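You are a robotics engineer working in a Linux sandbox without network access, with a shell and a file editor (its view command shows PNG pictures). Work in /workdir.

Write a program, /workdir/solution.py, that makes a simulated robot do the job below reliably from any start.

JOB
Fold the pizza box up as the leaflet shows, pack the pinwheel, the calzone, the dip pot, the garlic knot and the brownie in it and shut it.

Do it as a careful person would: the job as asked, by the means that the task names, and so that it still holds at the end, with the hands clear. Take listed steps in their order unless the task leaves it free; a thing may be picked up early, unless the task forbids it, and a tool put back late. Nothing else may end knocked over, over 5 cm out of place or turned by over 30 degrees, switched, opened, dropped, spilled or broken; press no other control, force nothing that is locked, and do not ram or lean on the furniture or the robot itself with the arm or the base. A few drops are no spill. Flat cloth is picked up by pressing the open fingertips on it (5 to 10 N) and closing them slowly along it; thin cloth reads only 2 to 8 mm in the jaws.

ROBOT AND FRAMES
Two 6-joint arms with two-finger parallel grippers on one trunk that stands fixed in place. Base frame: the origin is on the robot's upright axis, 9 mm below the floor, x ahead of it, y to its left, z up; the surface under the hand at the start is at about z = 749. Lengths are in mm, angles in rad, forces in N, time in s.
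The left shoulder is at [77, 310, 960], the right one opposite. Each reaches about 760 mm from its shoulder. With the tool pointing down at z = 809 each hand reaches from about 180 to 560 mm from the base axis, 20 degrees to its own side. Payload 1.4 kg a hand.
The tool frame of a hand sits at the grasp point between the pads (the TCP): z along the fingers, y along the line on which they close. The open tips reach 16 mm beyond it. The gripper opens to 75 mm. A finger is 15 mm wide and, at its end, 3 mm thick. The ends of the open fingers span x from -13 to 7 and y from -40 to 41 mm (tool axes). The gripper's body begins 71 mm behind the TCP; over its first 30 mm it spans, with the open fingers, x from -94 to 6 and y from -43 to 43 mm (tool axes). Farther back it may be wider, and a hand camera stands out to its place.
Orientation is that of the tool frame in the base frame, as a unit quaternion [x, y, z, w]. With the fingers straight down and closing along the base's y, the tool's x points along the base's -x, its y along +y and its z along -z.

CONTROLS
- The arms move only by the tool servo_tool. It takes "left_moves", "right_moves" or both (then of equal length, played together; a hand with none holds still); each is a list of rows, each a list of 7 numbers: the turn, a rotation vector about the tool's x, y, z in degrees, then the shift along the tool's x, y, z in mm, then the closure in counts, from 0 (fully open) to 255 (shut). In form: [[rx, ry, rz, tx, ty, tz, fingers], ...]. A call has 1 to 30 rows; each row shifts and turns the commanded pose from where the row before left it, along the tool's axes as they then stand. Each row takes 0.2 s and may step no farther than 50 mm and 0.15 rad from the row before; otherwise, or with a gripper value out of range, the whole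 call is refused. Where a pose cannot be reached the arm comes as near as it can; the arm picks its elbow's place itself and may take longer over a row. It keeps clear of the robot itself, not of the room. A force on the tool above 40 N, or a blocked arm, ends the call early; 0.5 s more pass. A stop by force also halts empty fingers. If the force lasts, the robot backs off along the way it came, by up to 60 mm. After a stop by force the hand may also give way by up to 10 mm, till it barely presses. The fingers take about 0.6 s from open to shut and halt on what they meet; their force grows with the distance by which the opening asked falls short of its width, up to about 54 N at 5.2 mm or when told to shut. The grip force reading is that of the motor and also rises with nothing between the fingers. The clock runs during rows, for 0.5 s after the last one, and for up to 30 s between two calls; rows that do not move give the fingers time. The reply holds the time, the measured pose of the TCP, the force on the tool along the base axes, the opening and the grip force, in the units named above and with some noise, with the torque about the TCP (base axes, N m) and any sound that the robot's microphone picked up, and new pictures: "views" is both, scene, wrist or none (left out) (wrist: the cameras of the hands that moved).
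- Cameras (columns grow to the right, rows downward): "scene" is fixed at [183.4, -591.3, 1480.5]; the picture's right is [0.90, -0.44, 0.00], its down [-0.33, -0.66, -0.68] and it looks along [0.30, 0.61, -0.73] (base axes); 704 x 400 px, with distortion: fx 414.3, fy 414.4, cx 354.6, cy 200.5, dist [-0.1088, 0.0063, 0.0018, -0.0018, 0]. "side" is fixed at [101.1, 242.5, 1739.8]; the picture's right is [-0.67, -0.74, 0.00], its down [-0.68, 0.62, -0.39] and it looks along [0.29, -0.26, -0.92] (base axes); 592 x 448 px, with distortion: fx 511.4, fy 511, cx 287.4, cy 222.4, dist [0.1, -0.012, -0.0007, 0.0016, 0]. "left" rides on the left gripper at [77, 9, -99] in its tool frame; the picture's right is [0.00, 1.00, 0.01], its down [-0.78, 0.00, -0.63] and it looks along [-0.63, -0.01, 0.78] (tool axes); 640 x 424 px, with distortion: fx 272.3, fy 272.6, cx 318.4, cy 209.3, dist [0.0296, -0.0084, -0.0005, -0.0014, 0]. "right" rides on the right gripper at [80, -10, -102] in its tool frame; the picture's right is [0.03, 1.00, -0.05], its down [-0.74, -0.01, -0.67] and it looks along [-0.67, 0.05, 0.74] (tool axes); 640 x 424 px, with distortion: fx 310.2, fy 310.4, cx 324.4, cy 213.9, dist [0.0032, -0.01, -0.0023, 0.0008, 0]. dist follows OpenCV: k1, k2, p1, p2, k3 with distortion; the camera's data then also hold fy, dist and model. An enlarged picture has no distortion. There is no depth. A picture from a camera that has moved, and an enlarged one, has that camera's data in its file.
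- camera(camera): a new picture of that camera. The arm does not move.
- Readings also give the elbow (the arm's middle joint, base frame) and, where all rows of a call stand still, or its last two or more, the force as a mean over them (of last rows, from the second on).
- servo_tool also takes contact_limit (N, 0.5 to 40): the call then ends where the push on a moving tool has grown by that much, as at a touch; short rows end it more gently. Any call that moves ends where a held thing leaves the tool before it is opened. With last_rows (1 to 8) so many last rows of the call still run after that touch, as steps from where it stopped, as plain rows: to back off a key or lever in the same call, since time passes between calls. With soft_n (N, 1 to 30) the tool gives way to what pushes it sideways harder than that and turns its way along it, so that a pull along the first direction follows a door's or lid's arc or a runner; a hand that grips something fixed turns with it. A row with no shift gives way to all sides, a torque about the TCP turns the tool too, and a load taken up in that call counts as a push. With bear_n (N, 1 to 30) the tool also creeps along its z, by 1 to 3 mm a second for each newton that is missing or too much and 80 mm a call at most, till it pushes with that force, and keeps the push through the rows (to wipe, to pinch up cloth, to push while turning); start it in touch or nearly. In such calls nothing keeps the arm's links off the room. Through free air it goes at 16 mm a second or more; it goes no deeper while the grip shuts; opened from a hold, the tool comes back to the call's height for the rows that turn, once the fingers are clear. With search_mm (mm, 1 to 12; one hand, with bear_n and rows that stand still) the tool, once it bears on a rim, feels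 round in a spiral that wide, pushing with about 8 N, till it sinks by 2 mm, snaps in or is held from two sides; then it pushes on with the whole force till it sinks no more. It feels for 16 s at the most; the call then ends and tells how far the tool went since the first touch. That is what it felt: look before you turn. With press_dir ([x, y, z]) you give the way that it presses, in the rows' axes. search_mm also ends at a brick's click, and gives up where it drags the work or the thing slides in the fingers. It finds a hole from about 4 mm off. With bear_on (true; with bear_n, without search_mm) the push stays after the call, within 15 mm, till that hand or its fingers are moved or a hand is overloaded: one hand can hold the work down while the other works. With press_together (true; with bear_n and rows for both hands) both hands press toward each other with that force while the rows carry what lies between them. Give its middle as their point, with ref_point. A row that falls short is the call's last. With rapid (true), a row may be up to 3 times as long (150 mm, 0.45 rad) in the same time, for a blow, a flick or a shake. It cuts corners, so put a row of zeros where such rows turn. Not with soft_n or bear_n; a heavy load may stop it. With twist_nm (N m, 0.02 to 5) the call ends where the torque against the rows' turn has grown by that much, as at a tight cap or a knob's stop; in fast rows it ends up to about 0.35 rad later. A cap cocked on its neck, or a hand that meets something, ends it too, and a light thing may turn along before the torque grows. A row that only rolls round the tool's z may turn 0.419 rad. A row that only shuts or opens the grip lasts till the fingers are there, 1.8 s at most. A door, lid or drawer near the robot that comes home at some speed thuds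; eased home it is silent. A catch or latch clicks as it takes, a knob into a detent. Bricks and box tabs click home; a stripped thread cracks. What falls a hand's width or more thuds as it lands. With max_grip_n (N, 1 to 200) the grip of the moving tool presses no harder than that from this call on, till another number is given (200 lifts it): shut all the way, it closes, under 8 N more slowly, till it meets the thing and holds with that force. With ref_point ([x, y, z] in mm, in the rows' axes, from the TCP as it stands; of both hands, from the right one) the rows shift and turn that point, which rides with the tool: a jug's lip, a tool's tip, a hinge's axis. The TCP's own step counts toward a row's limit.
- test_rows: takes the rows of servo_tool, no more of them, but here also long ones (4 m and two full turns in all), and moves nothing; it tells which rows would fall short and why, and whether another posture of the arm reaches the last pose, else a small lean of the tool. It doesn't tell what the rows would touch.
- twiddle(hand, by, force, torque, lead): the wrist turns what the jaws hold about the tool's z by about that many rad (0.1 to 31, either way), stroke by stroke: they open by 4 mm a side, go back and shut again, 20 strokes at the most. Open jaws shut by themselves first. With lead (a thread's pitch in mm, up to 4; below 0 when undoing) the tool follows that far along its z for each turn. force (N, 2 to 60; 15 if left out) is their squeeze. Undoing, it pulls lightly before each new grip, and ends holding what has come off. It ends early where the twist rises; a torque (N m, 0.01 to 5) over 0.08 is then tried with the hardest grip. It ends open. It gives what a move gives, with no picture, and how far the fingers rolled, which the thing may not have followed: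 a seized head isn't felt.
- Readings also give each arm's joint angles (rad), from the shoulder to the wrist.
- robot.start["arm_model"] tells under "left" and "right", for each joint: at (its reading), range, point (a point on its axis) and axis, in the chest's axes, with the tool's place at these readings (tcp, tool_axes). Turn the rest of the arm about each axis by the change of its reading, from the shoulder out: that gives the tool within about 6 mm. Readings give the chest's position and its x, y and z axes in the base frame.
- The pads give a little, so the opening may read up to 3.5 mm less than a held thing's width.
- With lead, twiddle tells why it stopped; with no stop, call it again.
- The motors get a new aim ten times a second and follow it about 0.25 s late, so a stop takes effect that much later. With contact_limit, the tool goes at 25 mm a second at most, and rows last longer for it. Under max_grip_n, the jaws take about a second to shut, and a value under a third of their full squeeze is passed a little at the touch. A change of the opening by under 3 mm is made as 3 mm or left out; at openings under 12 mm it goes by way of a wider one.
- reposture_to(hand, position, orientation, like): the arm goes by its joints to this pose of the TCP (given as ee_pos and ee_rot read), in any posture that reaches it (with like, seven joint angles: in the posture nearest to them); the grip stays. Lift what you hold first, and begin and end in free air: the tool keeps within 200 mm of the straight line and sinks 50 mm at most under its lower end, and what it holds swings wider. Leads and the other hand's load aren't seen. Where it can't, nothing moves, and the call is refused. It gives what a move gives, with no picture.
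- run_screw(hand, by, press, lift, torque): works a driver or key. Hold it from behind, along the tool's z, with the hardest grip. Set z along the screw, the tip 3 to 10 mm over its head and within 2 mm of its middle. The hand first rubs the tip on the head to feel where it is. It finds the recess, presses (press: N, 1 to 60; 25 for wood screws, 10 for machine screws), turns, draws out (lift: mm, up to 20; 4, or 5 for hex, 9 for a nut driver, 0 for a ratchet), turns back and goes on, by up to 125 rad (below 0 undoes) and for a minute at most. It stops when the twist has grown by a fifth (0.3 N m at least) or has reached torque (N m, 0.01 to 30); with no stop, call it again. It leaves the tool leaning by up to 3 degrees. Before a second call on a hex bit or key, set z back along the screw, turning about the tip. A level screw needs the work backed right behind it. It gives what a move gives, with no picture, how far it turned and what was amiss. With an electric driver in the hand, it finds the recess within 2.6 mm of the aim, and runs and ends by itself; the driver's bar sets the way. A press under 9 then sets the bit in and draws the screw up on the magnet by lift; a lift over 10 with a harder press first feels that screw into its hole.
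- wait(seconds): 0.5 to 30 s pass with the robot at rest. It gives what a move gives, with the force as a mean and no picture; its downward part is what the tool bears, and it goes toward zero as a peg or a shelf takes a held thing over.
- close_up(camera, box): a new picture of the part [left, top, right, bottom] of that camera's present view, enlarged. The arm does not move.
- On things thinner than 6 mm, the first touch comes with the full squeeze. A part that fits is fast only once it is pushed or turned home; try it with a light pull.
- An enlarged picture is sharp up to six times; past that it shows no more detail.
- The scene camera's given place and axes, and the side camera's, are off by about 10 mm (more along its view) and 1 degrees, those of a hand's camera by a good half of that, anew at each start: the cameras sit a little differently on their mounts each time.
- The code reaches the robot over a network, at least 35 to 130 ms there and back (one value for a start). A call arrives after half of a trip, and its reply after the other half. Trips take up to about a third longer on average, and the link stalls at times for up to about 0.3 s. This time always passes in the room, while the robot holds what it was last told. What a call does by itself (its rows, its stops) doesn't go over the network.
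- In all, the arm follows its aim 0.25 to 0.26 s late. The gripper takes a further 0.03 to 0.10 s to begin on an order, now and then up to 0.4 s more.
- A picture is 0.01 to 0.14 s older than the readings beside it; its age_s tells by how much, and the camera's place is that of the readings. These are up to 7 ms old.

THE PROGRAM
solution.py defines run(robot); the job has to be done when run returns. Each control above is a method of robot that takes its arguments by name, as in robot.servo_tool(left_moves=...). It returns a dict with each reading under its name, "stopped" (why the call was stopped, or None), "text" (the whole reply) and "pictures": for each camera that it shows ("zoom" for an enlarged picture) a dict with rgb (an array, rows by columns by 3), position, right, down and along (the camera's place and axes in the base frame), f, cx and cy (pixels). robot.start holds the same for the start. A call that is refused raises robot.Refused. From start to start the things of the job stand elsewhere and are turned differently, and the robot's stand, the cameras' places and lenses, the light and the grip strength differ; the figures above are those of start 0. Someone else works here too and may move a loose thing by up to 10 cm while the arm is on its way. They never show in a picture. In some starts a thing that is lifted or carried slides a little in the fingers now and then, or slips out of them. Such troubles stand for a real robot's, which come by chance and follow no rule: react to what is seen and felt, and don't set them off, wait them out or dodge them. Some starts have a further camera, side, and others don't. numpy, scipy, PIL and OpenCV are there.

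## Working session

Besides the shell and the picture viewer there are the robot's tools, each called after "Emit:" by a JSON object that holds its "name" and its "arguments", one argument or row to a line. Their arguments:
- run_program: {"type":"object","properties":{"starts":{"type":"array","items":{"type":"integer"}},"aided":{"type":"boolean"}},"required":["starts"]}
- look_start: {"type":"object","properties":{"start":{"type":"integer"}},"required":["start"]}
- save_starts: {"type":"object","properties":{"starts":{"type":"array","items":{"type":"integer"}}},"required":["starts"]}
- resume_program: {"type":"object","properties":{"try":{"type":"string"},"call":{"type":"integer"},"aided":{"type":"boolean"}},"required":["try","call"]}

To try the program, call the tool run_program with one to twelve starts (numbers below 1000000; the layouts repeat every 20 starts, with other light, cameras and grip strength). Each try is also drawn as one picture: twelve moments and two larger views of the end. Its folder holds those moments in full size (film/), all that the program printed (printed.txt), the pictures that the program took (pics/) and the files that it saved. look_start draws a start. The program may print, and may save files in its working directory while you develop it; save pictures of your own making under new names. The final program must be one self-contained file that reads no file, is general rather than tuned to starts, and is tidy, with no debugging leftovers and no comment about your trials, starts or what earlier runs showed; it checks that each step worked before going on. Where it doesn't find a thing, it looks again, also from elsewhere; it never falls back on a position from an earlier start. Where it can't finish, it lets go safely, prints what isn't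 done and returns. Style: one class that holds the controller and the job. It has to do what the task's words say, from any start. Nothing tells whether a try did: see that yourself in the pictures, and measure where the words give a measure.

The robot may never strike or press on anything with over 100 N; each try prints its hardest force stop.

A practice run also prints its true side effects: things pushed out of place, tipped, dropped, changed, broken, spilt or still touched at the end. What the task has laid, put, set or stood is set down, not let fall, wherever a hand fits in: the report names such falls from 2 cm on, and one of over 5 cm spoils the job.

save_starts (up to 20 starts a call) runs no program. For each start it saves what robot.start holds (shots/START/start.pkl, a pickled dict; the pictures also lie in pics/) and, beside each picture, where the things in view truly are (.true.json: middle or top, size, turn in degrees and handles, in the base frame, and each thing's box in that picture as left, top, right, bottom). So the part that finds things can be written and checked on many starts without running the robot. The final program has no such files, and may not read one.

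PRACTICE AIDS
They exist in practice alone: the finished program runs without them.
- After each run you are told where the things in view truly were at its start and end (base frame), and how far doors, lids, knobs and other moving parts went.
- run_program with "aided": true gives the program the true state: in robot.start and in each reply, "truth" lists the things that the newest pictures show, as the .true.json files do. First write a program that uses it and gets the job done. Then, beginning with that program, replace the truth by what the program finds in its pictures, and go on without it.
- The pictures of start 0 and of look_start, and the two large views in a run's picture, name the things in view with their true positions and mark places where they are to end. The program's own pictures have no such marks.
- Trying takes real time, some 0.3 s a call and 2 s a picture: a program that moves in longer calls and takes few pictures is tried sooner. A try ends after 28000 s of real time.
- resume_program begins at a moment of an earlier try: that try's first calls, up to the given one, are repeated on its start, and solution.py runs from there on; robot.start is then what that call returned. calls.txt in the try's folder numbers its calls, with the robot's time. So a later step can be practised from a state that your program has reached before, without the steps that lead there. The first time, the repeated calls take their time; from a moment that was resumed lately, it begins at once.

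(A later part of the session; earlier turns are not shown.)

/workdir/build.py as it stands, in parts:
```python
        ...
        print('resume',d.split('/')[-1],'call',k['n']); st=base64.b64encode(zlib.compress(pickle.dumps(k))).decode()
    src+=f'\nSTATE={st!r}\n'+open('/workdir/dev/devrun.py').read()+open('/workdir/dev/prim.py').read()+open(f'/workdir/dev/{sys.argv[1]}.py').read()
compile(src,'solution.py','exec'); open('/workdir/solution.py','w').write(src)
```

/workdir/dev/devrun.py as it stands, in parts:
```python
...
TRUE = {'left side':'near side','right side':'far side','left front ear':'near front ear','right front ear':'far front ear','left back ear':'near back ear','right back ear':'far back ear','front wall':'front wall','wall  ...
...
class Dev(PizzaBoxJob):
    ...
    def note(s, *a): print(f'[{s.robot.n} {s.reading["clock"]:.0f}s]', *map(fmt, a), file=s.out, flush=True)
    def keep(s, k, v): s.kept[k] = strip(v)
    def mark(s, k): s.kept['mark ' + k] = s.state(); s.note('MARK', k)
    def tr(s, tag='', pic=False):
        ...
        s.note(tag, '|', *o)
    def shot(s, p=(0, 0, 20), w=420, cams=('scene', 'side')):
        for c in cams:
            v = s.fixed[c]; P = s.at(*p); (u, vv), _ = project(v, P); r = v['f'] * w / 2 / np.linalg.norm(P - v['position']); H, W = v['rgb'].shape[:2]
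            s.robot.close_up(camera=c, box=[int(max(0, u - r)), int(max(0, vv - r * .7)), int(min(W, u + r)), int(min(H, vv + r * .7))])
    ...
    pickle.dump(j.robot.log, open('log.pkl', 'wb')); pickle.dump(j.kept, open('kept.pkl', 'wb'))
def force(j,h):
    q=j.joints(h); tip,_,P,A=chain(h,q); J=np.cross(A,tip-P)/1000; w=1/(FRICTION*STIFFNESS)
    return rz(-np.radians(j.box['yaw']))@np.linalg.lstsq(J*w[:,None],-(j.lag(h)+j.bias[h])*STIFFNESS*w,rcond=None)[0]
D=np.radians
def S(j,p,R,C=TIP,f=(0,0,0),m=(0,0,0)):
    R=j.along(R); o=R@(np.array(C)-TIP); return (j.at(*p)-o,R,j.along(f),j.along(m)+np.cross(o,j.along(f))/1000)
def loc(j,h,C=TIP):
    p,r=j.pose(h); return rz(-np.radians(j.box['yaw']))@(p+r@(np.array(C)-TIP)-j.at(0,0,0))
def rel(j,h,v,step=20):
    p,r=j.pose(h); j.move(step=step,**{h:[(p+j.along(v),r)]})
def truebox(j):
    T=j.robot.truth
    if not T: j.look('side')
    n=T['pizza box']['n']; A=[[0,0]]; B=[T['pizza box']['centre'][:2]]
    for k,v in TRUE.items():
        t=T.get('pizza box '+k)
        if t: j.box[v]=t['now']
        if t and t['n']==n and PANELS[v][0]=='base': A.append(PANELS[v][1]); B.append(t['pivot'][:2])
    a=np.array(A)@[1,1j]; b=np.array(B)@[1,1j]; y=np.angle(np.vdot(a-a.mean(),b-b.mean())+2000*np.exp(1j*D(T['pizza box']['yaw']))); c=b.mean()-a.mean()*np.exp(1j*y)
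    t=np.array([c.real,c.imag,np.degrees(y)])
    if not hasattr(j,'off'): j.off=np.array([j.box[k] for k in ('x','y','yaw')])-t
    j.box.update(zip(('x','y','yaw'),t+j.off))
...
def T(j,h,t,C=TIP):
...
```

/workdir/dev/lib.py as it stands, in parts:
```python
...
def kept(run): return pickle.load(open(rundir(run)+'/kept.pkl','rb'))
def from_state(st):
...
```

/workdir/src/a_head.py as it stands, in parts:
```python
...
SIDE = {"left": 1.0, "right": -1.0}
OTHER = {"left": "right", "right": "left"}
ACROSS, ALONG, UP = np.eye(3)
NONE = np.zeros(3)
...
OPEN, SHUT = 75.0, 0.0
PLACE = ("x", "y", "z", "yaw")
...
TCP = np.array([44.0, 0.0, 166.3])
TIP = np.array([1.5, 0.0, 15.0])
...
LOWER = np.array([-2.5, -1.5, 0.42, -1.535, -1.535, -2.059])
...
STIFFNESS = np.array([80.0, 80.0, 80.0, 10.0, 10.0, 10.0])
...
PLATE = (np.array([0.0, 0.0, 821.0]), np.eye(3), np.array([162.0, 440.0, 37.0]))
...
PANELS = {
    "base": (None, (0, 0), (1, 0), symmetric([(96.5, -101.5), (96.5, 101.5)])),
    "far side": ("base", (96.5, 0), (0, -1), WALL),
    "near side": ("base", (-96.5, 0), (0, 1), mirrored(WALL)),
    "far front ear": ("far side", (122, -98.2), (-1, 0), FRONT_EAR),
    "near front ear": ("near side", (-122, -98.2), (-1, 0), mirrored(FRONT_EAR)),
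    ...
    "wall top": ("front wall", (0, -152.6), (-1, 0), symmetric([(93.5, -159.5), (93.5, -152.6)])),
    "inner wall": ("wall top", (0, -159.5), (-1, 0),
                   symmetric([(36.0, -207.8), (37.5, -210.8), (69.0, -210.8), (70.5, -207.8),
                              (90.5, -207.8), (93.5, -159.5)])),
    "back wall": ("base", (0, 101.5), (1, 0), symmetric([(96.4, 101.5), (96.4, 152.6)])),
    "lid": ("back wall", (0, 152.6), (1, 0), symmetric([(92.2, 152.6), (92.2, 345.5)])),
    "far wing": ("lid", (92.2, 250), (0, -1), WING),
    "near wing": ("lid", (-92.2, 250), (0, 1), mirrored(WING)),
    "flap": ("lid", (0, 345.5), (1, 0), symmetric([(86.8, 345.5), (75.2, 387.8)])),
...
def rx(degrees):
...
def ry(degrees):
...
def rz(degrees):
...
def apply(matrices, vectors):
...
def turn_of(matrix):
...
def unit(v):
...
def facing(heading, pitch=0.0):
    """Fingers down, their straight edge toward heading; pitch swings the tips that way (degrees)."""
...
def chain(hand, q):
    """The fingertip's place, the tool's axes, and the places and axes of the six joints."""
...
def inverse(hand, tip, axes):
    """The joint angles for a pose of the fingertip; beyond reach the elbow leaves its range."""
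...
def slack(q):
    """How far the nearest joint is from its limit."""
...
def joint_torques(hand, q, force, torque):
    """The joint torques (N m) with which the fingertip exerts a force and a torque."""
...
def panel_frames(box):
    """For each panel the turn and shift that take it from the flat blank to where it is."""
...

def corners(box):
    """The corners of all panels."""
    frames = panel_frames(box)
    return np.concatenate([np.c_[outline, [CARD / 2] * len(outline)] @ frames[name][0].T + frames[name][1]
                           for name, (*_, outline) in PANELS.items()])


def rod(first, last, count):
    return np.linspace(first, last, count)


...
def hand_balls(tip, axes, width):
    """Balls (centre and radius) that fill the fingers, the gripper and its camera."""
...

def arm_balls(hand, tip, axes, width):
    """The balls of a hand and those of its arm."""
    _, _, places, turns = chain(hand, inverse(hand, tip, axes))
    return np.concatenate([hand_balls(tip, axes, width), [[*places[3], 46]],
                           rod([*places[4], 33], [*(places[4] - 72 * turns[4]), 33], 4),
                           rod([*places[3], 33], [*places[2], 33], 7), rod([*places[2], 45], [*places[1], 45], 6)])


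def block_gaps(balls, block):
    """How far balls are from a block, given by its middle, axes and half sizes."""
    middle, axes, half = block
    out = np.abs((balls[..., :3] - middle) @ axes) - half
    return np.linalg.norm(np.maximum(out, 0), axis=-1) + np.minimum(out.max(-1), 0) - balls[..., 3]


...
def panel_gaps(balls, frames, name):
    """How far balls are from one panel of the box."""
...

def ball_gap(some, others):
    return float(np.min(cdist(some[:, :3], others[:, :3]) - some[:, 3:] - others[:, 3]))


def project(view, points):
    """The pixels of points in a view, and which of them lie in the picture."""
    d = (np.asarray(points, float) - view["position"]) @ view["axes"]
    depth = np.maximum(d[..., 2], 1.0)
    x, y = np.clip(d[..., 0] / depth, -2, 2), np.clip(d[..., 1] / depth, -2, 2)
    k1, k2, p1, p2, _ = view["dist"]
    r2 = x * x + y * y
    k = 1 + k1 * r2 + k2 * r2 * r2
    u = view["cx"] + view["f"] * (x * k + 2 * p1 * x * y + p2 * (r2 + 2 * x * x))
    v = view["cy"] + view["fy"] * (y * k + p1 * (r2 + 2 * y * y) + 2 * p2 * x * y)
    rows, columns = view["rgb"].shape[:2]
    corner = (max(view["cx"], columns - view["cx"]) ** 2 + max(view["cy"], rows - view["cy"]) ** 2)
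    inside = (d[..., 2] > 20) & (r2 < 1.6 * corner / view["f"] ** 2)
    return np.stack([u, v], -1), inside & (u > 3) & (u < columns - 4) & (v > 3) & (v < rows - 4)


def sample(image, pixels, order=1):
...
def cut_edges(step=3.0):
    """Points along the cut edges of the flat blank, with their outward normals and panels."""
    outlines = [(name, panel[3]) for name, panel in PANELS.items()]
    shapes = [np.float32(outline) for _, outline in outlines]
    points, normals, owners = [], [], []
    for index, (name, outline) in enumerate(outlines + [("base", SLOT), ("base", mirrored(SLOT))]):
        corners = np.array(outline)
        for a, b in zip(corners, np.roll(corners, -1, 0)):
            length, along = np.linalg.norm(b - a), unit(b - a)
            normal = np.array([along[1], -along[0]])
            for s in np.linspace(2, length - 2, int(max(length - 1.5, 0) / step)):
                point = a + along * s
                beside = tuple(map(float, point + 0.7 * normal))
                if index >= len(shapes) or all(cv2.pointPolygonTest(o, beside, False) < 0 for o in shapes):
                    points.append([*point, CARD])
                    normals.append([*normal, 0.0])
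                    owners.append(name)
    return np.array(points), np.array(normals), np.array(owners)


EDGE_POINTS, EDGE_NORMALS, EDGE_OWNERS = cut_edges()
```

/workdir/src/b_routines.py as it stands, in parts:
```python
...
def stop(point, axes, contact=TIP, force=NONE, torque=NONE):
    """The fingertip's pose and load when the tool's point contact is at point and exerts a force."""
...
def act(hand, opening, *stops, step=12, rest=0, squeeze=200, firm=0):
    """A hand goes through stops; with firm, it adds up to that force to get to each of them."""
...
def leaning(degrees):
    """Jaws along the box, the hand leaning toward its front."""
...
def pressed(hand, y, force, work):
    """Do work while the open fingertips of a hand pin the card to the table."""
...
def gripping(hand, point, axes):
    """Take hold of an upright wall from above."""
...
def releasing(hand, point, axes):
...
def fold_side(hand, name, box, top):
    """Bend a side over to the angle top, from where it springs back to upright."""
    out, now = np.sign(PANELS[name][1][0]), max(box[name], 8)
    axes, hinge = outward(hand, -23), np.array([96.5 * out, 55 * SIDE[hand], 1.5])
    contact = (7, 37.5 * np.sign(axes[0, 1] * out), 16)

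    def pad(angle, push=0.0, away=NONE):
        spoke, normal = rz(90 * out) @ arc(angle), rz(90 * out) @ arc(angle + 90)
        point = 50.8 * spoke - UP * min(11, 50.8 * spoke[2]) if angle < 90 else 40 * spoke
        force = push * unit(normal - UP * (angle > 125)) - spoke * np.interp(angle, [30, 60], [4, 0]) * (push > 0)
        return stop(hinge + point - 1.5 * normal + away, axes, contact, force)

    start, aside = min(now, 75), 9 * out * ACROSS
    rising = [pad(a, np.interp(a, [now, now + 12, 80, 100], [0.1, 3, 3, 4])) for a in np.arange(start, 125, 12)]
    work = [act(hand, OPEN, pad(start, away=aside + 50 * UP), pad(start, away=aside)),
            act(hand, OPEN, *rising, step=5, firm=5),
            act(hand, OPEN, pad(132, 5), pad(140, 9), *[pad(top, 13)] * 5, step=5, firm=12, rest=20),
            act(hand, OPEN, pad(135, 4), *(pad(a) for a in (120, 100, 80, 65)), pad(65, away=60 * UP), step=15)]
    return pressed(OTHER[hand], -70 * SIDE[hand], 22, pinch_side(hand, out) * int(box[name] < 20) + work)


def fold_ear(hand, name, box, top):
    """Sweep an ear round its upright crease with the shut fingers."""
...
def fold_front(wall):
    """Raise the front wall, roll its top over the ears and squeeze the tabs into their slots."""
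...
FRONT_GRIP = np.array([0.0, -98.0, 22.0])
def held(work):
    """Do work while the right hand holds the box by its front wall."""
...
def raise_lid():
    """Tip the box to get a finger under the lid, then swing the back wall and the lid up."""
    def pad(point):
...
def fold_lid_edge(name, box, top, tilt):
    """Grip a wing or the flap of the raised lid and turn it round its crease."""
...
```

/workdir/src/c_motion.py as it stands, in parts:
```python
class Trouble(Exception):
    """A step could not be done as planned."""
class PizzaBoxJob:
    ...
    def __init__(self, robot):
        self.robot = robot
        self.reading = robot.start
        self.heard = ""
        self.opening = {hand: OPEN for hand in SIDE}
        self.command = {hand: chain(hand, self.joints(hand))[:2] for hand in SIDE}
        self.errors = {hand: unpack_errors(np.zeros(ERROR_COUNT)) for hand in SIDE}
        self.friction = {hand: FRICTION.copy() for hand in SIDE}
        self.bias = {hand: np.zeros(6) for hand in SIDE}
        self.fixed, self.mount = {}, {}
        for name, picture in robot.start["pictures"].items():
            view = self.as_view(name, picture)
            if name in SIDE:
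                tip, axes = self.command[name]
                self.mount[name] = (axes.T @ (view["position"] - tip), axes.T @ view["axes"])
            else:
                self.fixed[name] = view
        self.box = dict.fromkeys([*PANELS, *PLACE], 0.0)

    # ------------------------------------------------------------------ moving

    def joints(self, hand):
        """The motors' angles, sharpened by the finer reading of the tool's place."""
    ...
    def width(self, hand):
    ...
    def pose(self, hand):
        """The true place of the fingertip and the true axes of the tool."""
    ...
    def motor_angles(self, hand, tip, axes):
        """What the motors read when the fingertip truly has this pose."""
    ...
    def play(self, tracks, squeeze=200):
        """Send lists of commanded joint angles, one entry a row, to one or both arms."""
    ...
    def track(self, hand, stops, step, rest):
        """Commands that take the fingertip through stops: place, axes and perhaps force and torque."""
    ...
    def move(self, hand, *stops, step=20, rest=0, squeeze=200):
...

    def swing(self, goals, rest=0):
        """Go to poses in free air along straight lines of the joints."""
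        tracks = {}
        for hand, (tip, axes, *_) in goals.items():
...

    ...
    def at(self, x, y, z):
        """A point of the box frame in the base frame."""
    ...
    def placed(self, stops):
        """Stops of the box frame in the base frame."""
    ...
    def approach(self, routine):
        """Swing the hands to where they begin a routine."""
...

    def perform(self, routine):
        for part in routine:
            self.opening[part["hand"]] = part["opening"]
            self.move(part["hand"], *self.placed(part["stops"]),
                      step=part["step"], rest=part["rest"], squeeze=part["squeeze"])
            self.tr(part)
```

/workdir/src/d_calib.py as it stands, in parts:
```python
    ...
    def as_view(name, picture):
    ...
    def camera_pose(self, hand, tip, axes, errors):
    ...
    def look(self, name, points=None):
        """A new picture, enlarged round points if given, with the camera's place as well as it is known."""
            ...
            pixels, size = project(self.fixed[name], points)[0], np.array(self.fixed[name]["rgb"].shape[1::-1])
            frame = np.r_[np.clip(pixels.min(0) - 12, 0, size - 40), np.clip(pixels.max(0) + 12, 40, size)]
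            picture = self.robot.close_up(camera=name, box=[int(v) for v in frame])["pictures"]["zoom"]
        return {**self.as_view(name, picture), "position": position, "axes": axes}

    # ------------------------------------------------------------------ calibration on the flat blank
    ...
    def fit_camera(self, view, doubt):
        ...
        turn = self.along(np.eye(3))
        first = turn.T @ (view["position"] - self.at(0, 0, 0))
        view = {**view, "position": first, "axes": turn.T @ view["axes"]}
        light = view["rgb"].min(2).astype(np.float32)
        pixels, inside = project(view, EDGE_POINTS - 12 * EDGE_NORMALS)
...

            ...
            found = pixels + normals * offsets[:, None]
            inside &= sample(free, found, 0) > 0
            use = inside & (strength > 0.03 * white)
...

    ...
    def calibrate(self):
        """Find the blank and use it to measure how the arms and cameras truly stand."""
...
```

```bash
cd /workdir && python3 - <<'E'
a=open('src/a_head.py').read()
i=a.index('def corners(box)'); k=a.index('def rod(first')
a=a[:i]+a[k:]
i=a.index('def arm_balls'); k=a.index('def block_gaps')
a=a[:i]+'''def arm_balls(hand, tip, axes, width):
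    """The balls of a hand and those of its arm."""
    _, _, places, turns = chain(hand, inverse(hand, tip, axes))
    _, top, elbow, wrist, hub, _ = np.moveaxis(places, -2, 0)
    centres = np.concatenate([rod(hub, hub - 72 * turns[..., 4, :], 3), rod(wrist, elbow, 7), rod(elbow, top, 6)])
    radii = np.broadcast_to([33] * 3 + [46] + [33] * 6 + [45] * 6, (*tip.shape[:-1], 16))
    return np.concatenate([hand_balls(tip, axes, width),
                           np.concatenate([np.moveaxis(centres, 0, -2), radii[..., None]], -1)], -2)


'''+a[k:]
i=a.index('def ball_gap'); k=a.index('def project')
a=a[:i]+'''def ball_gaps(balls, others):
    """How far balls are from the nearest of some others."""
    gaps = cdist(balls[..., :3].reshape(-1, 3), others[:, :3]) - others[:, 3]
    return gaps.min(1).reshape(balls.shape[:-1]) - balls[..., 3]


def behind_balls(eye, points, balls):
    """Which points are hidden from the eye by balls."""
    centres = balls[..., :3] - eye
    ahead = centres @ unit(points - eye).T
    beside = np.sum(centres ** 2, -1, keepdims=True) - ahead ** 2
    return np.any((beside < balls[..., 3:] ** 2) & (ahead > 40) & (ahead < np.linalg.norm(points - eye, axis=1)), -2)


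'''+a[k:]
a+='''

def folded(box, points=EDGE_POINTS, owners=EDGE_OWNERS):
    """Where points of the flat blank are when it is placed and folded as box tells."""
    frames = panel_frames(box)
    turns, shifts = (np.array([frames[name][k] for name in PANELS]) for k in (0, 1))
    return apply(turns[owners], points) + shifts[owners]
'''
a=a.replace("owners.append(name)","owners.append(list(PANELS).index(name))")
open('src/a_head.py','w').write(a)

b=open('src/c_motion.py').read()
i=b.index('    def swing('); k=b.index('    def at(')
b=b[:i]+'''    def insist(self, hand, stops, step, most):
        """Push through stops one by one, adding force up to most where the hand falls behind."""
        extra = 0.0
        for tip, axes, force, torque in stops:
            size = np.linalg.norm(force)
            self.move(hand, (tip, axes, force * (1 + extra / size), torque * (1 + extra / size)), step=step)
            place, turn = self.pose(hand)
            behind = ((tip - place) @ force + 1000 * turn_of(axes @ turn.T) @ torque) / size
            give = 1000 * np.sum(joint_torques(hand, self.joints(hand), force / size, torque / size) ** 2 / STIFFNESS)
            self.note("   insist", behind, size + extra)
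            extra = np.clip(extra + 1.3 * behind / give, -0.9 * size, most)

    def room(self, hand, tips, axes, width):
        """How far poses are from the joints' limits, the robot's plate, the tray and the leaflet."""
        q = self.motor_angles(hand, tips, axes)
        balls = arm_balls(hand, tips, axes, width)[..., :-6, :]
        gaps = [block_gaps(balls, block).min(-1) for block in self.blocks.values()]
        as_read = block_gaps(hand_balls(*chain(hand, q)[:2], width), PLATE).min(-1)
        return np.min([*gaps, as_read + 4, 150 * slack(q) - 7, 60 * (q[..., 2] - LOWER[2])], 0)

    def clearance(self, hand, tips, axes, width, other=None):
        """As room, and also from the box and from the other arm in its present or a given pose."""
        balls, frames = arm_balls(hand, tips, axes, width), panel_frames(self.box)
        others = arm_balls(OTHER[hand], *(other or self.pose(OTHER[hand]))[:2], self.width(OTHER[hand]))
        gaps = [panel_gaps(balls, frames, name) for name in PANELS] + [ball_gaps(balls, others)]
        return np.minimum(np.min(gaps, (0, -1)), self.room(hand, tips, axes, width))

    def free_way(self, hand, tip, axes, other):
        """Poses that lead to a pose along a straight line of the joints, arched over what is in the way."""
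        start = self.pose(hand)
        q0, q1 = inverse(hand, *start), inverse(hand, tip, axes)
        count = int(max(np.linalg.norm(tip - start[0]) / 32, np.max(np.abs(q1 - q0)) / 0.12)) + 2
        tips, turns, _, _ = chain(hand, np.linspace(q0, q1, count))
        tips[:, 2] = np.maximum(tips[:, 2], min(start[0][2], tip[2]))
        arch = np.abs(np.sin(np.linspace(0, np.pi, count)))[:, None] ** 0.7
        bulges = np.array([(x, y * SIDE[hand], z) for x in (0, 60) for y in (0, 90) for z in (0, 50, 100, 170)])
        ways = tips + arch * bulges[:, None]
        gaps = self.clearance(hand, ways, np.broadcast_to(turns, (*ways.shape, 3)), OPEN, other)
        costs = np.sum(np.maximum(22 - gaps, 0) ** 2, 1) + np.linalg.norm(bulges, axis=1)
        return list(zip(ways[costs.argmin()], turns))[1:]

    def swing(self, goals, rest=0):
        """Take one or both hands to poses through free air."""
        self.play({hand: self.track(hand, self.free_way(hand, *goal[:2], goals.get(OTHER[hand])), 44, rest)
                   for hand, goal in goals.items()})

    def parking(self, hand):
        """A pose to the side in which the arm hides little of the table from the scene camera."""
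        table = np.array([(x, y, 760.0) for x in range(200, 600, 40) for y in range(-350, 351, 50)])
        poses = [(np.array([x, y * SIDE[hand], 990.0]), facing(180 + turn * SIDE[hand]))
                 for x, y, turn in ((230, 520, 40), (130, 560, 60), (330, 500, 30), (400, 450, 20))]
        return min(poses, key=lambda pose: behind_balls(self.fixed["scene"]["position"], table,
                                                        arm_balls(hand, *pose, OPEN)).sum() // 8)

    def park(self, *hands):
        self.swing({hand: self.parking(hand) for hand in hands})

'''+b[k:]
i=b.index('    def perform(')
b=b[:i]+'''    def perform(self, routine):
        for part in routine:
            hand, stops = part["hand"], self.placed(part["stops"])
            self.opening[hand] = part["opening"]
            if part["firm"]:
                self.insist(hand, stops, part["step"], part["firm"])
            else:
                self.move(hand, *stops, step=part["step"], rest=part["rest"], squeeze=part["squeeze"])
            self.tr(part)
'''
b=b.replace('''        self.box = dict.fromkeys([*PANELS, *PLACE], 0.0)
''','''        self.box = dict.fromkeys([*PANELS, *PLACE], 0.0)
        self.blocks = {"plate": PLATE}
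        self.table_edge = None
        self.random = np.random.default_rng(0)
''')
open('src/c_motion.py','w').write(b)
r=open('src/b_routines.py').read().replace('*[pad(top, 13)] * 5, step=5, firm=12, rest=20)','*[pad(top, 13)] * 9, step=5, firm=12)')
open('src/b_routines.py','w').write(r)
E
cat > src/e_vision.py <<'E'

    # ------------------------------------------------------------------ looking at the table

    def viewpoint(self, hand, points, distance, other):
        """A free pose on the hand's own side from which its camera sees points past the fingers."""
        count, uniform, middle = 3000, self.random.uniform, points.mean(0)
        axes = facing(uniform(0, 360, count), uniform(-35, 35, count)) @ rx(uniform(-30, 30, count))
        lens, aim = self.camera_pose(hand, NONE, axes, self.errors[hand])
        rays = apply(aim, unit(uniform([-0.4, -0.4, 1], [0.4, -0.1, 1], (count, 3))))
        tips = middle - lens - rays * distance * uniform(0.85, 1.15, (count, 1))
        seen = (points - (tips + lens)[:, None]) @ aim
        u, v = np.abs(seen[..., 0] / seen[..., 2]), seen[..., 1] / seen[..., 2]
        shown = np.mean((u < 0.95) & (v > -0.62) & (v < np.where(u < 0.18, 0.3, np.where(u > 0.6, 0.05, -0.13))), 1)
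        q = inverse(hand, tips, axes)
        scores = shown - 0.6 * rays[:, 2] - 0.05 * np.abs(q - self.joints(hand)).max(1)
        wrists = tips - axes @ (TCP + TIP)
        aside = np.minimum(tips[:, 1] * SIDE[hand], wrists[:, 1] * SIDE[hand]) - middle[1] * SIDE[hand]
        order = np.argsort(-scores + 9 * (slack(q) < 0.2) + 9 * (aside < (-150 if other else 110)))[:80]
        gaps = self.clearance(hand, tips[order], axes[order], OPEN, other or self.parking(OTHER[hand]))
        hidden = behind_balls(self.fixed["scene"]["position"], points, arm_balls(hand, tips[order], axes[order], OPEN))
        best = order[np.argmax(scores[order] - 0.4 * hidden.mean(1) + 0.1 * np.minimum(gaps, 18))]
        return tips[best], axes[best]

    def look_around(self, points, distance):
        """Pictures of points from the cameras of both hands and from the fixed ones."""
        self.opening = {hand: OPEN for hand in SIDE}
        self.swing({hand: self.viewpoint(hand, points, distance, None) for hand in SIDE}, rest=2)
        return [self.look(hand) for hand in SIDE] + [self.look(name, points) for name in self.fixed]

    def in_sight(self, view, points):
        """The pixels of points, and which of them are in the picture and not behind an arm."""
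        pixels, inside = project(view, points)
        hidden = behind_balls(view["position"], points.reshape(-1, 3), view["arms"])
        return pixels, inside & ~hidden.reshape(inside.shape)

    def bare_table(self, view, grid):
        """For points on the table, from 0 where a view shows card or metal to 1 where it shows wood."""
        rgb = cv2.GaussianBlur(view["rgb"].astype(np.float32), (0, 0), 1.0)
        warmth = np.log((rgb[..., 0] + 25) / (rgb[..., 2] + 25))

        def typical(offset):
            pixels, seen = self.in_sight(view, folded(self.box, EDGE_POINTS + offset * EDGE_NORMALS))
            return np.median(sample(warmth, pixels[seen])) if seen.sum() > 30 else np.nan

        card, wood = typical(-12), typical(12)
        pixels, seen = self.in_sight(view, grid)
        return np.where(seen, np.clip((sample(warmth, pixels) - card) / (wood - card), 0, 0.8) / 0.8, np.nan)

    def map_table(self, views):
        """Find the tray, the leaflet that stands behind it, and the table's edge."""
        cell = 3.0
        grid = np.moveaxis(np.mgrid[300:900:cell, -600:600:cell, 0:1], 0, -1)[:, :, 0] + self.box["z"] * UP
        wood = np.nan_to_num(np.fmax.reduce([self.bare_table(view, grid + 3 * UP) for view in views]), nan=0.7)
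        frames, spots = panel_frames(self.box), np.dstack([grid, np.full(wood.shape, 3.0)])
        wood[np.min([panel_gaps(spots, frames, name) for name in PANELS], 0) < 0] = 1
        wood = cv2.GaussianBlur(np.float32(wood), (0, 0), 1.0)

        def step(points, normal):
            inner, outer = (sample(wood.T, (points + side * normal - grid[0, 0]) / cell) for side in (-5, 5))
            return np.mean(outer - inner, -1)

        best, rim = (-np.inf,), np.moveaxis(np.mgrid[-180:181:cell, -270:271:cell, 0:1], 0, -1)[:, :, 0]
        for yaw in np.arange(-36, 36.1, 1.0):
            out = np.max(np.abs(rim @ rz(yaw))[..., :2] - [46, 210], -1)
            pattern = (out > 0) * (out < 15) * 1.0 - (out < 0) * (out > -18)
            _, score, _, (j, i) = cv2.minMaxLoc(cv2.filter2D(wood - 1, -1, np.float32(pattern)))
            best = max(best, (score, yaw, i, j))
        axes, middle, half = rz(best[1]), grid[best[2:]].copy(), np.array([46.0, 210.0, 30.0])
        for k, reach in ((1, 60), (0, 15)):
            line = np.linspace(-0.8, 0.8, 25)[:, None] * half[1 - k] * axes[:, 1 - k]
            sizes = half[k] + np.arange(-reach, reach + 1)
            low, high = (sizes[step(middle + line + sizes[:, None, None] * way, way).argmax()]
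                         for way in (-axes[:, k], axes[:, k]))
            middle, half[k] = middle + (high - low) / 2 * axes[:, k], (high + low) / 2
        self.blocks["tray"] = (middle, axes, half)
        self.table_edge = (axes[:, 0], np.min(folded(self.box) @ axes[:, 0]))
        line = np.linspace(-220, 220, 45)[:, None] * ALONG
        foot, turn = max(((middle + (half[0] + gap) * axes[:, 0], rz(best[1] + yaw))
                          for gap in range(8, 120, 3) for yaw in range(-20, 21)),
                         key=lambda edge: step(edge[0] + line @ edge[1].T, -edge[1][:, 0]))
        self.blocks["leaflet"] = (foot + turn @ ry(14) @ [100, 0, 0], turn @ ry(14), np.array([100.0, 330.0, 380.0]))
        self.keep("wood", wood)
        self.note("tray", middle, best[1], half, "leaflet", (foot - middle) @ axes[:, 0] - half[0])

    def survey_table(self):
        strip = np.array([self.at(x, y, 0) for x in (110, 230, 330) for y in range(-200, 401, 100)])
        self.map_table([self.look(name) for name in self.fixed] + self.look_around(strip, 380)[:2])

    def observe(self):
        """Measure where the box stands and how far each panel is folded."""
        self.track_box(self.look_around(folded(self.box)[::12], 370))
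E
cat > src/g_job.py <<'E'

    # ------------------------------------------------------------------ making room

    def margins(self, routine, shapes, places):
        """The room that a routine and these shapes of the box have with the box at each of places."""
        turns, margins = rz(places[:, 3]), np.full(len(places), 99.0)
        normal, edge = self.table_edge
        ends = places[:, None, :3] + np.array([[0, -130, 0], [0, 130, 0]]) @ np.swapaxes(turns, 1, 2)
        margins = np.minimum(margins, np.min(ends @ normal, 1) - edge - 65)
        for shape in shapes:
            margins = np.minimum(margins, self.box_room(shape, places))
        for part in routine:
            for tip, axes, *_ in part["stops"][::-1][::1 + len(part["stops"]) // 6]:
                alive = margins > min(-15, margins.max() - 1)
                tips = places[alive, :3] + turns[alive] @ tip
                room = self.room(part["hand"], tips, turns[alive] @ axes, part["opening"])
                margins[alive] = np.minimum(margins[alive], room)
        return margins

    def box_room(self, shape, places):
        """How far the box is from the things round it, at each of places."""
        points = folded({**shape, **dict.fromkeys(PLACE, 0.0)})[::5]
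        points = places[:, None, :3] + points @ np.swapaxes(rz(places[:, 3]), 1, 2)
        balls = np.dstack([points, np.zeros(points.shape[:2])])
        return np.min([block_gaps(balls, block) for block in self.blocks.values()] + [530 - np.abs(points[..., 1])], (0, 2))

    def arrange(self, options, shapes):
        """Choose one of the routines that options gives; move the box first if none has room."""
        for enough in (12, 6, 3, 0, -4):
            here, routines = np.array([[self.box[k] for k in PLACE]]), options()
            forms = [self.box] + [{**self.box, **shape} for shape in shapes]
            margins = [self.margins(routine, forms, here)[0] for routine in routines]
            self.note("margins", margins)
            if max(margins) >= enough:
                return routines[np.argmax(margins)]
            shifts = np.r_[self.random.normal(0, [45, 110, 0, 12], (3000, 4)), self.random.normal(0, [15, 30, 0, 4], (700, 4))]
            locked = self.box["inner wall"] > 45
            carrying = self.margins(held([]) if locked else sliding(0), [], here + shifts)
            on_the_way = np.min([self.box_room(self.box, here + shifts * k) for k in (0.2, 0.4, 0.6, 0.8)], 0)
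            shifts = shifts[(carrying > 2) & (on_the_way > min(5, self.box_room(self.box, here)[0] - 1))]
            there = np.max([self.margins(routine, forms, here + shifts) for routine in routines], 0)
            best = np.argmax(np.minimum(there, 20) - np.linalg.norm(shifts * [1, 1, 0, 3], axis=1) / 25)
            self.note("move", here[0], "by", shifts[best], there[best])
            if there[best] > max(margins) + 2:
                (self.carry if locked else self.slide)(here[0] + shifts[best])
                self.observe()
        raise Trouble("there is no room to work on the box")

    def slide(self, place):
        """Slide the open blank to a place under the shut fingertips of both hands."""
        start = np.array([self.box[k] for k in PLACE])
        self.begin(sliding(7))
        count = int(np.linalg.norm((place - start) * [1, 1, 0, 3]) / 12) + 2
        ways = {hand: [] for hand in SIDE}
        for values in np.linspace(start, place, count):
            self.box.update(zip(PLACE, values))
            for part in sliding(7):
                ways[part["hand"]].append(self.placed(part["stops"])[-1])
        drags = {hand: 3 * (way[-1][0] - way[0][0]) / max(np.linalg.norm(way[-1][0] - way[0][0]), 10)
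                 for hand, way in ways.items()}
        for _ in range(5):
            self.play({hand: self.track(hand, [(tip, axes, force + drags[hand], torque) for tip, axes, force, torque in way], 25, 1)
                       for hand, way in ways.items()})
            misses = {hand: (way[-1][0] - self.pose(hand)[0]) * [1, 1, 0] for hand, way in ways.items()}
            self.note("  slide", misses)
            if max(map(np.linalg.norm, misses.values())) < 4:
                break
            ways = {hand: way[-1:] for hand, way in ways.items()}
            drags = {hand: drags[hand] + 0.17 * misses[hand] for hand in SIDE}
        ends = {hand: self.pose(hand) for hand in SIDE}
        self.play({hand: self.track(hand, [(tip, axes, -7 * UP, NONE), (tip, axes), (tip + 90 * UP, axes)], 20, 0)
                   for hand, (tip, axes) in ends.items()})

    def carry(self, place):
        """Carry the box to a place by its front wall."""
        start = np.array([self.box[k] for k in PLACE])
        self.begin(gripping("right", FRONT_GRIP, leaning(0)))
        way = []
        for values in np.linspace(start, place, 5):
            self.box.update(zip(PLACE, values))
            way += self.placed([stop(FRONT_GRIP + 4 * UP, leaning(0))])
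        self.move("right", *way, step=12, rest=1)
        self.perform(releasing("right", FRONT_GRIP, leaning(0)))

    def begin(self, routine):
        self.approach(routine)
        self.perform(routine)

    # ------------------------------------------------------------------ folding

    def crease(self, name, options, top, wanted, passable, shapes=()):
        """Bend a panel to top, and then as much farther as it takes for it to stay at the angle wanted."""
        for attempt in range(5):
            if self.box[name] >= (wanted - 4 if attempt < 2 else passable):
                return
            self.begin(self.arrange(lambda: options(top), shapes))
            self.observe()
            if self.box[name] > wanted - 25:
                top += np.clip(1.2 * (wanted - self.box[name]), 0, 10)
        if self.box[name] < passable:
            raise Trouble(f"the {name} does not stay folded")

    def fold_sides(self):
        for name in ("far side", "near side"):
            self.crease(name, lambda top: [fold_side(hand, name, self.box, top) for hand in SIDE], 149, 88, 80)
            self.mark(name)

    def fold_ears(self):
        for hand, end in (("left", "back"), ("right", "front")):
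            for name in (f"far {end} ear", f"near {end} ear"):
                self.crease(name, lambda top: [pressed(OTHER[hand], -140 * SIDE[hand], 18, fold_ear(hand, name, self.box, top))],
                            153, 87, 72)
            self.mark(end + " ears")

    def lock_front(self):
        routine = self.arrange(lambda: [sum(fold_front(wall), []) for wall in (-1, 1)], [])
        self.begin(routine[:-2])
        self.mark("rolled")
        self.heard = ""
        for lean in (0, -5, -10, -15, 5, -8, 8, -15):
            self.perform([act("right", SHUT, stop((0, -98, 10), leaning(lean)), step=8, rest=1)])
            if self.heard.count("click") > 1:
                break
        self.perform(releasing("right", np.array([0, -98, 14]), leaning(0)) + routine[-2:])
        self.observe()
        self.mark("locked")

    def fold_lid(self):
        raised = [{"back wall": angle} for angle in (15, 30, 50, 70, 90)]
        self.begin(self.arrange(lambda: [raise_lid()], raised))
        self.observe()
        self.mark("raised")
        for name, top, wanted, passable in (("near wing", 157, 89, 83), ("far wing", 157, 89, 83), ("flap", 100, 56, 45)):
            self.crease(name, lambda top: [held(fold_lid_edge(name, self.box, top, tilt)) for tilt in (12, 22, 32)],
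                        top, wanted, passable)
            self.mark(name)
E
cat >> src/b_routines.py <<'E'


def sliding(force):
    """Set the shut fingertips of both hands on the card."""
    return [act(hand, SHUT, *(stop((0, y, z), facing(180 - 45 * SIDE[hand], -12), force=-load * UP)
                              for z, load in ((90, 0), (8, 0), (4, 0), (4, force / 2), (4, force))), step=15)
            for hand, y in (("left", 190), ("right", -50))]
E
python3 - <<'E'
d=open('/workdir/dev/devrun.py').read()
d=d[:d.index('def force(j,h)')]
d=d.replace("    def shot(s,","""    def track_box(s, views):
        truebox(s, False); s.tr('seen')
    def shot(s,""")
open('/workdir/dev/devrun.py','w').write(d)
p='''D=np.radians
FOODS=('pinwheel','calzone','dip pot','garlic knot','brownie')
def from_truth(T,box,n):
    box=dict(box); got=[]
    for k,v in TRUE.items():
        t=T.get('pizza box '+k)
        if t and t['n']>=n: box[v]=t['now']; got.append((v,t['pivot']))
    b=T['pizza box']; free=[k for k in ('back wall','lid','near side','far side','front wall','wall top') if k not in dict(got)]
    def res(x):
        F=panel_frames({**box,**dict(zip([*PLACE,*free],x))}); w=1 if b['n']>=n else .01
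        return np.concatenate([F[v][0]@[*PANELS[v][1],1.5]+F[v][1]-p for v,p in got]+[w*(x[:3]+[0,0,1.5]-b['centre']),[w*(x[3]-b['yaw'])],.02*(x[4:]-[box[k] for k in free])])
    box.update(zip([*PLACE,*free],least_squares(res,[*b['centre'],b['yaw'],*[box[k] for k in free]],loss='soft_l1').x)); return box
def truebox(j,look=True):
    if look: j.look('side')
    t=from_truth(j.robot.truth,j.box,j.robot.n-3)
    if not hasattr(j,'off'): j.off=np.array([j.box[k]-t[k] for k in PLACE]); j.note('off',j.off); j.z0=j.box['z']
    j.box.update(t); j.box.update(zip(PLACE,j.off+[t[k] for k in PLACE]),z=j.z0)
'''
open('/workdir/dev/prim.py','w').write(p)
c=open('/workdir/src/d_calib.py').read()
c=c.replace('''        return {**self.as_view(name, picture), "position": position, "axes": axes}
''','''        arms = np.concatenate([arm_balls(hand, *self.pose(hand), self.width(hand)) + [0, 0, 0, 1 if hand == name else 6]
                               for hand in SIDE])
        return {**self.as_view(name, picture), "position": position, "axes": axes, "arms": arms}
''').replace("pixels.min(0) - 12","pixels.min(0) - 18").replace("pixels.max(0) + 12","pixels.max(0) + 18")
c=c.replace('''        first = turn.T @ (view["position"] - self.at(0, 0, 0))
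''','''        first = turn.T @ (view["position"] - self.at(0, 0, 0))
        hidden = behind_balls(view["position"], folded(self.box), view["arms"]) & (view["name"] in self.fixed)
''').replace("inside &= sample(free, found, 0) > 0","inside &= (sample(free, found, 0) > 0) & ~hidden")
open('/workdir/src/d_calib.py','w').write(c)
E
cat > dev/x6.py <<'E'
def experiment(j):
    j.calibrate(); truebox(j); j.survey_table(); j.mark('cal')
E
python3 build.py x6 && echo built
```

```text
built
```

Emit:
{"name": "run_program", "arguments": {
  "starts": [12,17],
  "aided": true
}}

```text
start 12: the program ran to its end; ended at 125 s after 95 calls; force stops 0; side effects: none; picture: runs/045_start12/film.png
truly, at the start (base frame, mm): pizza box middle [275.0, -63.0, 745.0], turned -4.0 degrees; pinwheel middle [514.0, -85.0, 756.0], turned -29.0 degrees; pizza box inside top [276.0, -61.0, 746.0], turned -4.0 degrees; calzone middle [533.0, -18.0, 758.0], turned 150.0 degrees; dip pot middle [464.0, -151.0, 757.0], turned -106.0 degrees; garlic knot middle [445.0, -217.0, 758.0], turned 126.0 degrees; brownie middle [545.0, 72.0, 757.0], turned -62.0 degrees; pizza box back wall middle [285.0, 64.0, 745.0], turned to -0.0 degrees (shut 90.0, open 0.0); pizza box left back ear middle [164.0, 73.0, 745.0], turned to 0.0 degrees (shut 90.0, open 0.0); pizza box lid middle [295.0, 186.0, 745.0], turned to 0.0 degrees (shut 90.0, open 0.0); pizza box wall top middle [263.0, -218.0, 745.0], turned to -0.0 degrees (shut 90.0, open 0.0); pizza box inner wall middle [261.0, -247.0, 745.0], turned to 0.0 degrees (shut 90.0, open 0.0); pizza box front wall middle [266.0, -189.0, 745.0], turned to -0.0 degrees (shut 90.0, open 0.0); pizza box right back ear middle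 [407.0, 54.0, 745.0], turned to 0.0 degrees (shut 90.0, open 0.0); pizza box right front ear middle [387.0, -199.0, 745.0], turned to -0.0 degrees (shut 90.0, open 0.0); pizza box left lid wing middle [183.0, 198.0, 745.0], turned to 0.0 degrees (shut 90.0, open 0.0)
truly, at the end (base frame, mm): pizza box middle [275.0, -63.0, 745.0], turned -4.0 degrees; pinwheel middle [514.0, -85.0, 756.0], turned -29.0 degrees; pizza box inside top [276.0, -61.0, 746.0], turned -4.0 degrees; calzone middle [533.0, -18.0, 758.0], turned 150.0 degrees; dip pot middle [464.0, -151.0, 757.0], turned -106.0 degrees; garlic knot middle [445.0, -217.0, 758.0], turned 126.0 degrees; brownie middle [545.0, 72.0, 757.0], turned -62.0 degrees; pizza box right front ear middle [387.0, -199.0, 745.0], turned to -0.0 degrees (shut 90.0, open 0.0); pizza box right side middle [397.0, -72.0, 745.0], turned to 0.0 degrees (shut 90.0, open 0.0); baking tray middle [508.0, -77.0, 747.0], turned -108.0 degrees; pizza box front wall middle [266.0, -189.0, 745.0], turned to -0.0 degrees (shut 90.0, open 0.0); pizza box wall top middle [263.0, -218.0, 745.0], turned to -0.0 degrees (shut 90.0, open 0.0); pizza box inner wall middle [261.0, -247.0, 745.0], turned to 0.0 degrees (shut 90.0, open 0.0); pizza box right lid wing middle [407.0, 181.0, 745.0], turned to 0.0 degrees (shut 90.0, open 0.0); pizza box right back ear middle [407.0, 54.0, 745.0], turned to 0.0 degrees (shut 90.0, open 0.0); pizza box lid middle [295.0, 186.0, 745.0], turned to 0.0 degrees (shut 90.0, open 0.0)
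truly, parts that move: pizza box back wall turns from 90 (shut) to 0 (open) degrees: -0 at the start, -0 to -0 on the way, -0 at the end; pizza box left back ear turns from 90 (shut) to 0 (open) degrees: 0 at the start, 0 to 0 on the way, 0 at the end; pizza box lid turns from 90 (shut) to 0 (open) degrees: 0 at the start, 0 to 0 on the way, 0 at the end; pizza box wall top turns from 90 (shut) to 0 (open) degrees: -0 at the start, -0 to -0 on the way, -0 at the end; pizza box inner wall turns from 90 (shut) to 0 (open) degrees: 0 at the start, 0 to 0 on the way, 0 at the end; pizza box front wall turns from 90 (shut) to 0 (open) degrees: -0 at the start, -0 to -0 on the way, -0 at the end; pizza box right back ear turns from 90 (shut) to 0 (open) degrees: 0 at the start, 0 to 0 on the way, 0 at the end; pizza box right front ear turns from 90 (shut) to 0 (open) degrees: -0 at the start, -0 to -0 on the way, -0 at the end

start 17: the program ran to its end; ended at 137 s after 95 calls; force stops 0; side effects: none; picture: runs/045_start17/film.png
truly, at the start (base frame, mm): pizza box middle [318.0, -88.0, 743.0], turned 9.0 degrees; pinwheel middle [575.0, 180.0, 755.0], turned -11.0 degrees; pizza box inside top [318.0, -87.0, 744.0], turned 9.0 degrees; calzone middle [586.0, 101.0, 757.0], turned -172.0 degrees; dip pot middle [591.0, 16.0, 756.0], turned -133.0 degrees; garlic knot middle [577.0, -58.0, 757.0], turned 151.0 degrees; brownie middle [587.0, -131.0, 757.0], turned 176.0 degrees; pizza box front wall middle [338.0, -214.0, 743.0], turned to -0.0 degrees (shut 90.0, open 0.0); pizza box left side middle [197.0, -108.0, 743.0], turned to 0.0 degrees (shut 90.0, open 0.0); pizza box wall top middle [343.0, -243.0, 743.0], turned to -0.0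 degrees (shut 90.0, open 0.0); pizza box left front ear middle [218.0, -234.0, 743.0], turned to -0.0 degrees (shut 90.0, open 0.0); pizza box right side middle [439.0, -69.0, 743.0], turned to 0.0 degrees (shut 90.0, open 0.0); pizza box inner wall middle [347.0, -271.0, 743.0], turned to 0.0 degrees (shut 90.0, open 0.0); pizza box back wall middle [298.0, 37.0, 743.0], turned to -0.0 degrees (shut 90.0, open 0.0); pizza box right front ear middle [459.0, -195.0, 743.0], turned to -0.0 degrees (shut 90.0, open 0.0); pizza box lid middle [278.0, 158.0, 743.0], turned to 0.0 degrees (shut 90.0, open 0.0)
truly, at the end (base frame, mm): pizza box middle [318.0, -88.0, 743.0], turned 9.0 degrees; pinwheel middle [575.0, 180.0, 755.0], turned -11.0 degrees; pizza box inside top [318.0, -87.0, 744.0], turned 9.0 degrees; calzone middle [586.0, 101.0, 757.0], turned -172.0 degrees; dip pot middle [591.0, 16.0, 756.0], turned -133.0 degrees; garlic knot middle [577.0, -58.0, 757.0], turned 151.0 degrees; brownie middle [587.0, -131.0, 757.0], turned 176.0 degrees; pizza box right lid wing middle [388.0, 179.0, 743.0], turned to 0.0 degrees (shut 90.0, open 0.0); pizza box right side middle [439.0, -69.0, 743.0], turned to 0.0 degrees (shut 90.0, open 0.0); pizza box right back ear middle [418.0, 56.0, 743.0], turned to 0.0 degrees (shut 90.0, open 0.0); pizza box lid middle [278.0, 158.0, 743.0], turned to 0.0 degrees (shut 90.0, open 0.0); pizza box lid flap middle [259.0, 274.0, 743.0], turned to 0.0 degrees (shut 90.0, open 0.0); pizza box right front ear middle [459.0, -195.0, 743.0], turned to -0.0 degrees (shut 90.0, open 0.0); pizza box front wall middle [338.0, -214.0, 743.0], turned to -0.0 degrees (shut 90.0, open 0.0); pizza box back wall middle [298.0, 37.0, 743.0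], turned to -0.0 degrees (shut 90.0, open 0.0); pizza box wall top middle [343.0, -243.0, 743.0], turned to -0.0 degrees (shut 90.0, open 0.0)
truly, parts that move: pizza box front wall turns from 90 (shut) to 0 (open) degrees: -0 at the start, -0 to -0 on the way, -0 at the end; pizza box left side turns from 90 (shut) to 0 (open) degrees: 0 at the start, 0 to 0 on the way, 0 at the end; pizza box wall top turns from 90 (shut) to 0 (open) degrees: -0 at the start, -0 to -0 on the way, -0 at the end; pizza box left front ear turns from 90 (shut) to 0 (open) degrees: -0 at the start, -0 to -0 on the way, -0 at the end; pizza box right side turns from 90 (shut) to 0 (open) degrees: 0 at the start, 0 to 0 on the way, 0 at the end; pizza box inner wall turns from 90 (shut) to 0 (open) degrees: 0 at the start, 0 to 0 on the way, 0 at the end; pizza box back wall turns from 90 (shut) to 0 (open) degrees: -0 at the start, -0 to -0 on the way, -0 at the end; pizza box right front ear turns from 90 (shut) to 0 (open) degrees: -0 at the start, -0 to -0 on the way, -0 at the end
```

```bash
cd /workdir && for n in 12 17; do cut -c1-200 runs/045_start$n/notes.txt; done; cat > dev/p1.py <<'E'
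exec(open('/workdir/dev/lib.py').read())
import time
np.set_printoptions(precision=0)
def sim(j):
    o=[]
    def mv(p): o.append('->(%d,%d,%d)'%(p[0],p[1],p[3])); j.box.update(zip(PLACE,p))
    j.slide=j.carry=mv; j.observe=lambda:None; last=[]
    j.note=lambda *a:last.append(a[1]) if a[0]=='margins' else None
    def A(tag,opt,shapes=(),**after):
        o.append(tag)
        try: j.arrange(opt,shapes); o.append('%d:%.0f'%(np.argmax(last[-1]),max(last[-1])))
        except Trouble: o.append('FAIL %.0f'%max(last[-1]))
        j.box.update(after)
    for n in ('far side','near side'): A(n[0]+'S',lambda:[fold_side(h,n,j.box,149) for h in SIDE],**{n:87,n[:-4]+'back ear':-15,n[:-4]+'front ear':-15})
    for h,e in (('left','back'),('right','front')):
        for n in (f'far {e} ear',f'near {e} ear'): A(n[0]+e[0],lambda:[pressed(OTHER[h],-140*SIDE[h],18,fold_ear(h,n,j.box,153))],**{n:87})
    A('front',lambda:[sum(fold_front(w),[]) for w in (-1,1)],**{'front wall':90,'wall top':80,'inner wall':100})
    A('lid',lambda:[raise_lid()],[{"back wall": angle} for angle in (15, 30, 50, 70, 90)],**{'back wall':37,'lid':14})
    for n,t,w in (('near wing',157,89),('far wing',157,89),('flap',100,58)): A(n,lambda:[held(fold_lid_edge(n,j.box,t,k)) for k in (12,22,32)],**{n:w})
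    return ' '.join(o)
if __name__=='__main__':
  for run in sys.argv[1:]:
    t=time.time(); print(run,sim(from_state(kept(run)['mark cal'])),'%.0fs'%(time.time()-t))
E
python3 dev/p1.py 045_start12 045_start17
```

```text
[4 4s] scene 0.83 0.84 [ 0.3 -1.1  0.2]
[6 4s] side 0.97 0.97 [-2.7 -0.2 -0.1]
[47 61s] left 12 {0: [237.6 209.5], 1: [379.8 211.2]} [0.3 1.5 1.  1.2 1.1 0.7] [-0.   0.1 -0.4  0.2  0.1 -0.3]
[86 116s] right 10 {0: [280.5 218.5], 1: [424.  237.5]} [0.2 1.4 1.3 1.1 1.  0.8] [-0.1  0.3 -0.6 -0.1  0.  -0. ]
[86 116s] adjusted 0.82 [276.1, -59.7, 745.9, -4.00]
[87 116s] off [0.7 3.  2.4 0.4]
[95 124s] tray [511.1 -71.8 745.9] -18.0 [ 43.  211.5  30. ] leaflet 116.0
[95 124s] MARK cal
[95 124s] real 140.9 cpu 18.4
[4 4s] scene 1.00 1.00 [-3.4 -3.6  2.1]
[6 4s] side 1.00 1.00 [-3.3  0.7  0.1]
[47 66s] left 12 {0: [273.  184.8], 1: [421.9 181.2]} [0.2 1.2 1.1 1.1 1.  0.7] [ 0.   0.3 -0.6  0.2  0.  -0. ]
[86 126s] right 12 {0: [241.6 157.5], 1: [398.2 185.2]} [0.2 1.4 1.  1.4 1.2 0.8] [-0.  -0.1  0.  -0.2  0.   0.1]
[86 126s] adjusted 0.77 [318.2, -88.8, 743.9, 9.21]
[87 126s] off [ 0.3 -0.4  2.4  0.1]
[95 136s] tray [589.   36.5 743.9] 1.00 [ 46.  208.5  30. ] leaflet 50.0
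[95 136s] MARK cal
[95 136s] real 145.7 cpu 18.4
045_start12 fS ->(273,-43,-5) 0:22 nS ->(374,112,-18) 0:28 fb 0:28 nb ->(375,105,-17) 0:21 ff ->(358,95,-16) 0:21 nf ->(377,93,-11) 0:21 front 0:23 lid ->(318,-75,2) 0:7 near wing ->(301,-212,-7) 1:20 far wing ->(294,-222,1) 0:22 flap ->(295,-224,-1) 2:20 28s
045_start17 fS 1:37 nS ->(364,-104,16) 1:20 fb 0:13 nb ->(384,-102,12) 0:24 ff 0:22 nf 0:35 front 0:26 lid ->(402,-68,16) 0:21 near wing 0:19 far wing ->(393,-65,24) 0:22 flap ->(392,-60,21) 2:24 22s
```

```bash
cd /workdir && cat >> dev/lib.py <<'E'
def views_of(run,first=0,last=10**9):
    out=[]
    for e in load(run):
        if e.get('pictures') and first<=e['n']<=last:
            j=from_state(e['state']); k,p=next(iter(e['pictures'].items()))
            name=k if k!='zoom' else min(j.fixed,key=lambda c:np.linalg.norm(j.fixed[c]['position']-p['position']))
            class R:
                def camera(s,camera): return {'pictures':{camera:p}}
            j.robot=R(); out.append({**j.look(name),'n':e['n'],'truth':e.get('truth'),'job':j,'zoom':k=='zoom'})
    return out
E
cat > dev/m1.py <<'E'
exec(open('/workdir/dev/lib.py').read())
rows=[]
for run in sys.argv[1:]:
    st=kept(run)['mark cal']; j=from_state(st); V=[v for v in views_of(run,st['n']-7,st['n']) if not v['zoom']]
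    grid = np.moveaxis(np.mgrid[300:900:3., -600:600:3., 0:1], 0, -1)[:, :, 0] + j.box["z"] * UP
    W=[np.nan_to_num(j.bare_table(v,grid),nan=.5) for v in V]; j.keep=lambda k,w:W.append(w); j.map_table(V)
    im=cv2.cvtColor(np.uint8(255*np.hstack(W[::-1])),cv2.COLOR_GRAY2BGR)
    for k in ('tray','leaflet'): im[:,:400][abs(block_gaps(np.dstack([grid,0*W[0]]),j.blocks[k])-1.5)<1.5]=(0,0,255)
    rows.append(im[::-1,::-1])
cv2.imwrite('/workdir/pics/m.png',cv2.resize(np.vstack(rows),None,fx=.75,fy=.75,interpolation=cv2.INTER_AREA))
E
python3 dev/m1.py 045_start12 045_start17
```

```text
tray [511.11 -71.83 745.92] -18.0 [ 43.  211.5  30. ] leaflet 115.99999999999997
tray [588.99  36.52 743.86] 1.0 [ 46.  208.5  30. ] leaflet 50.0
```

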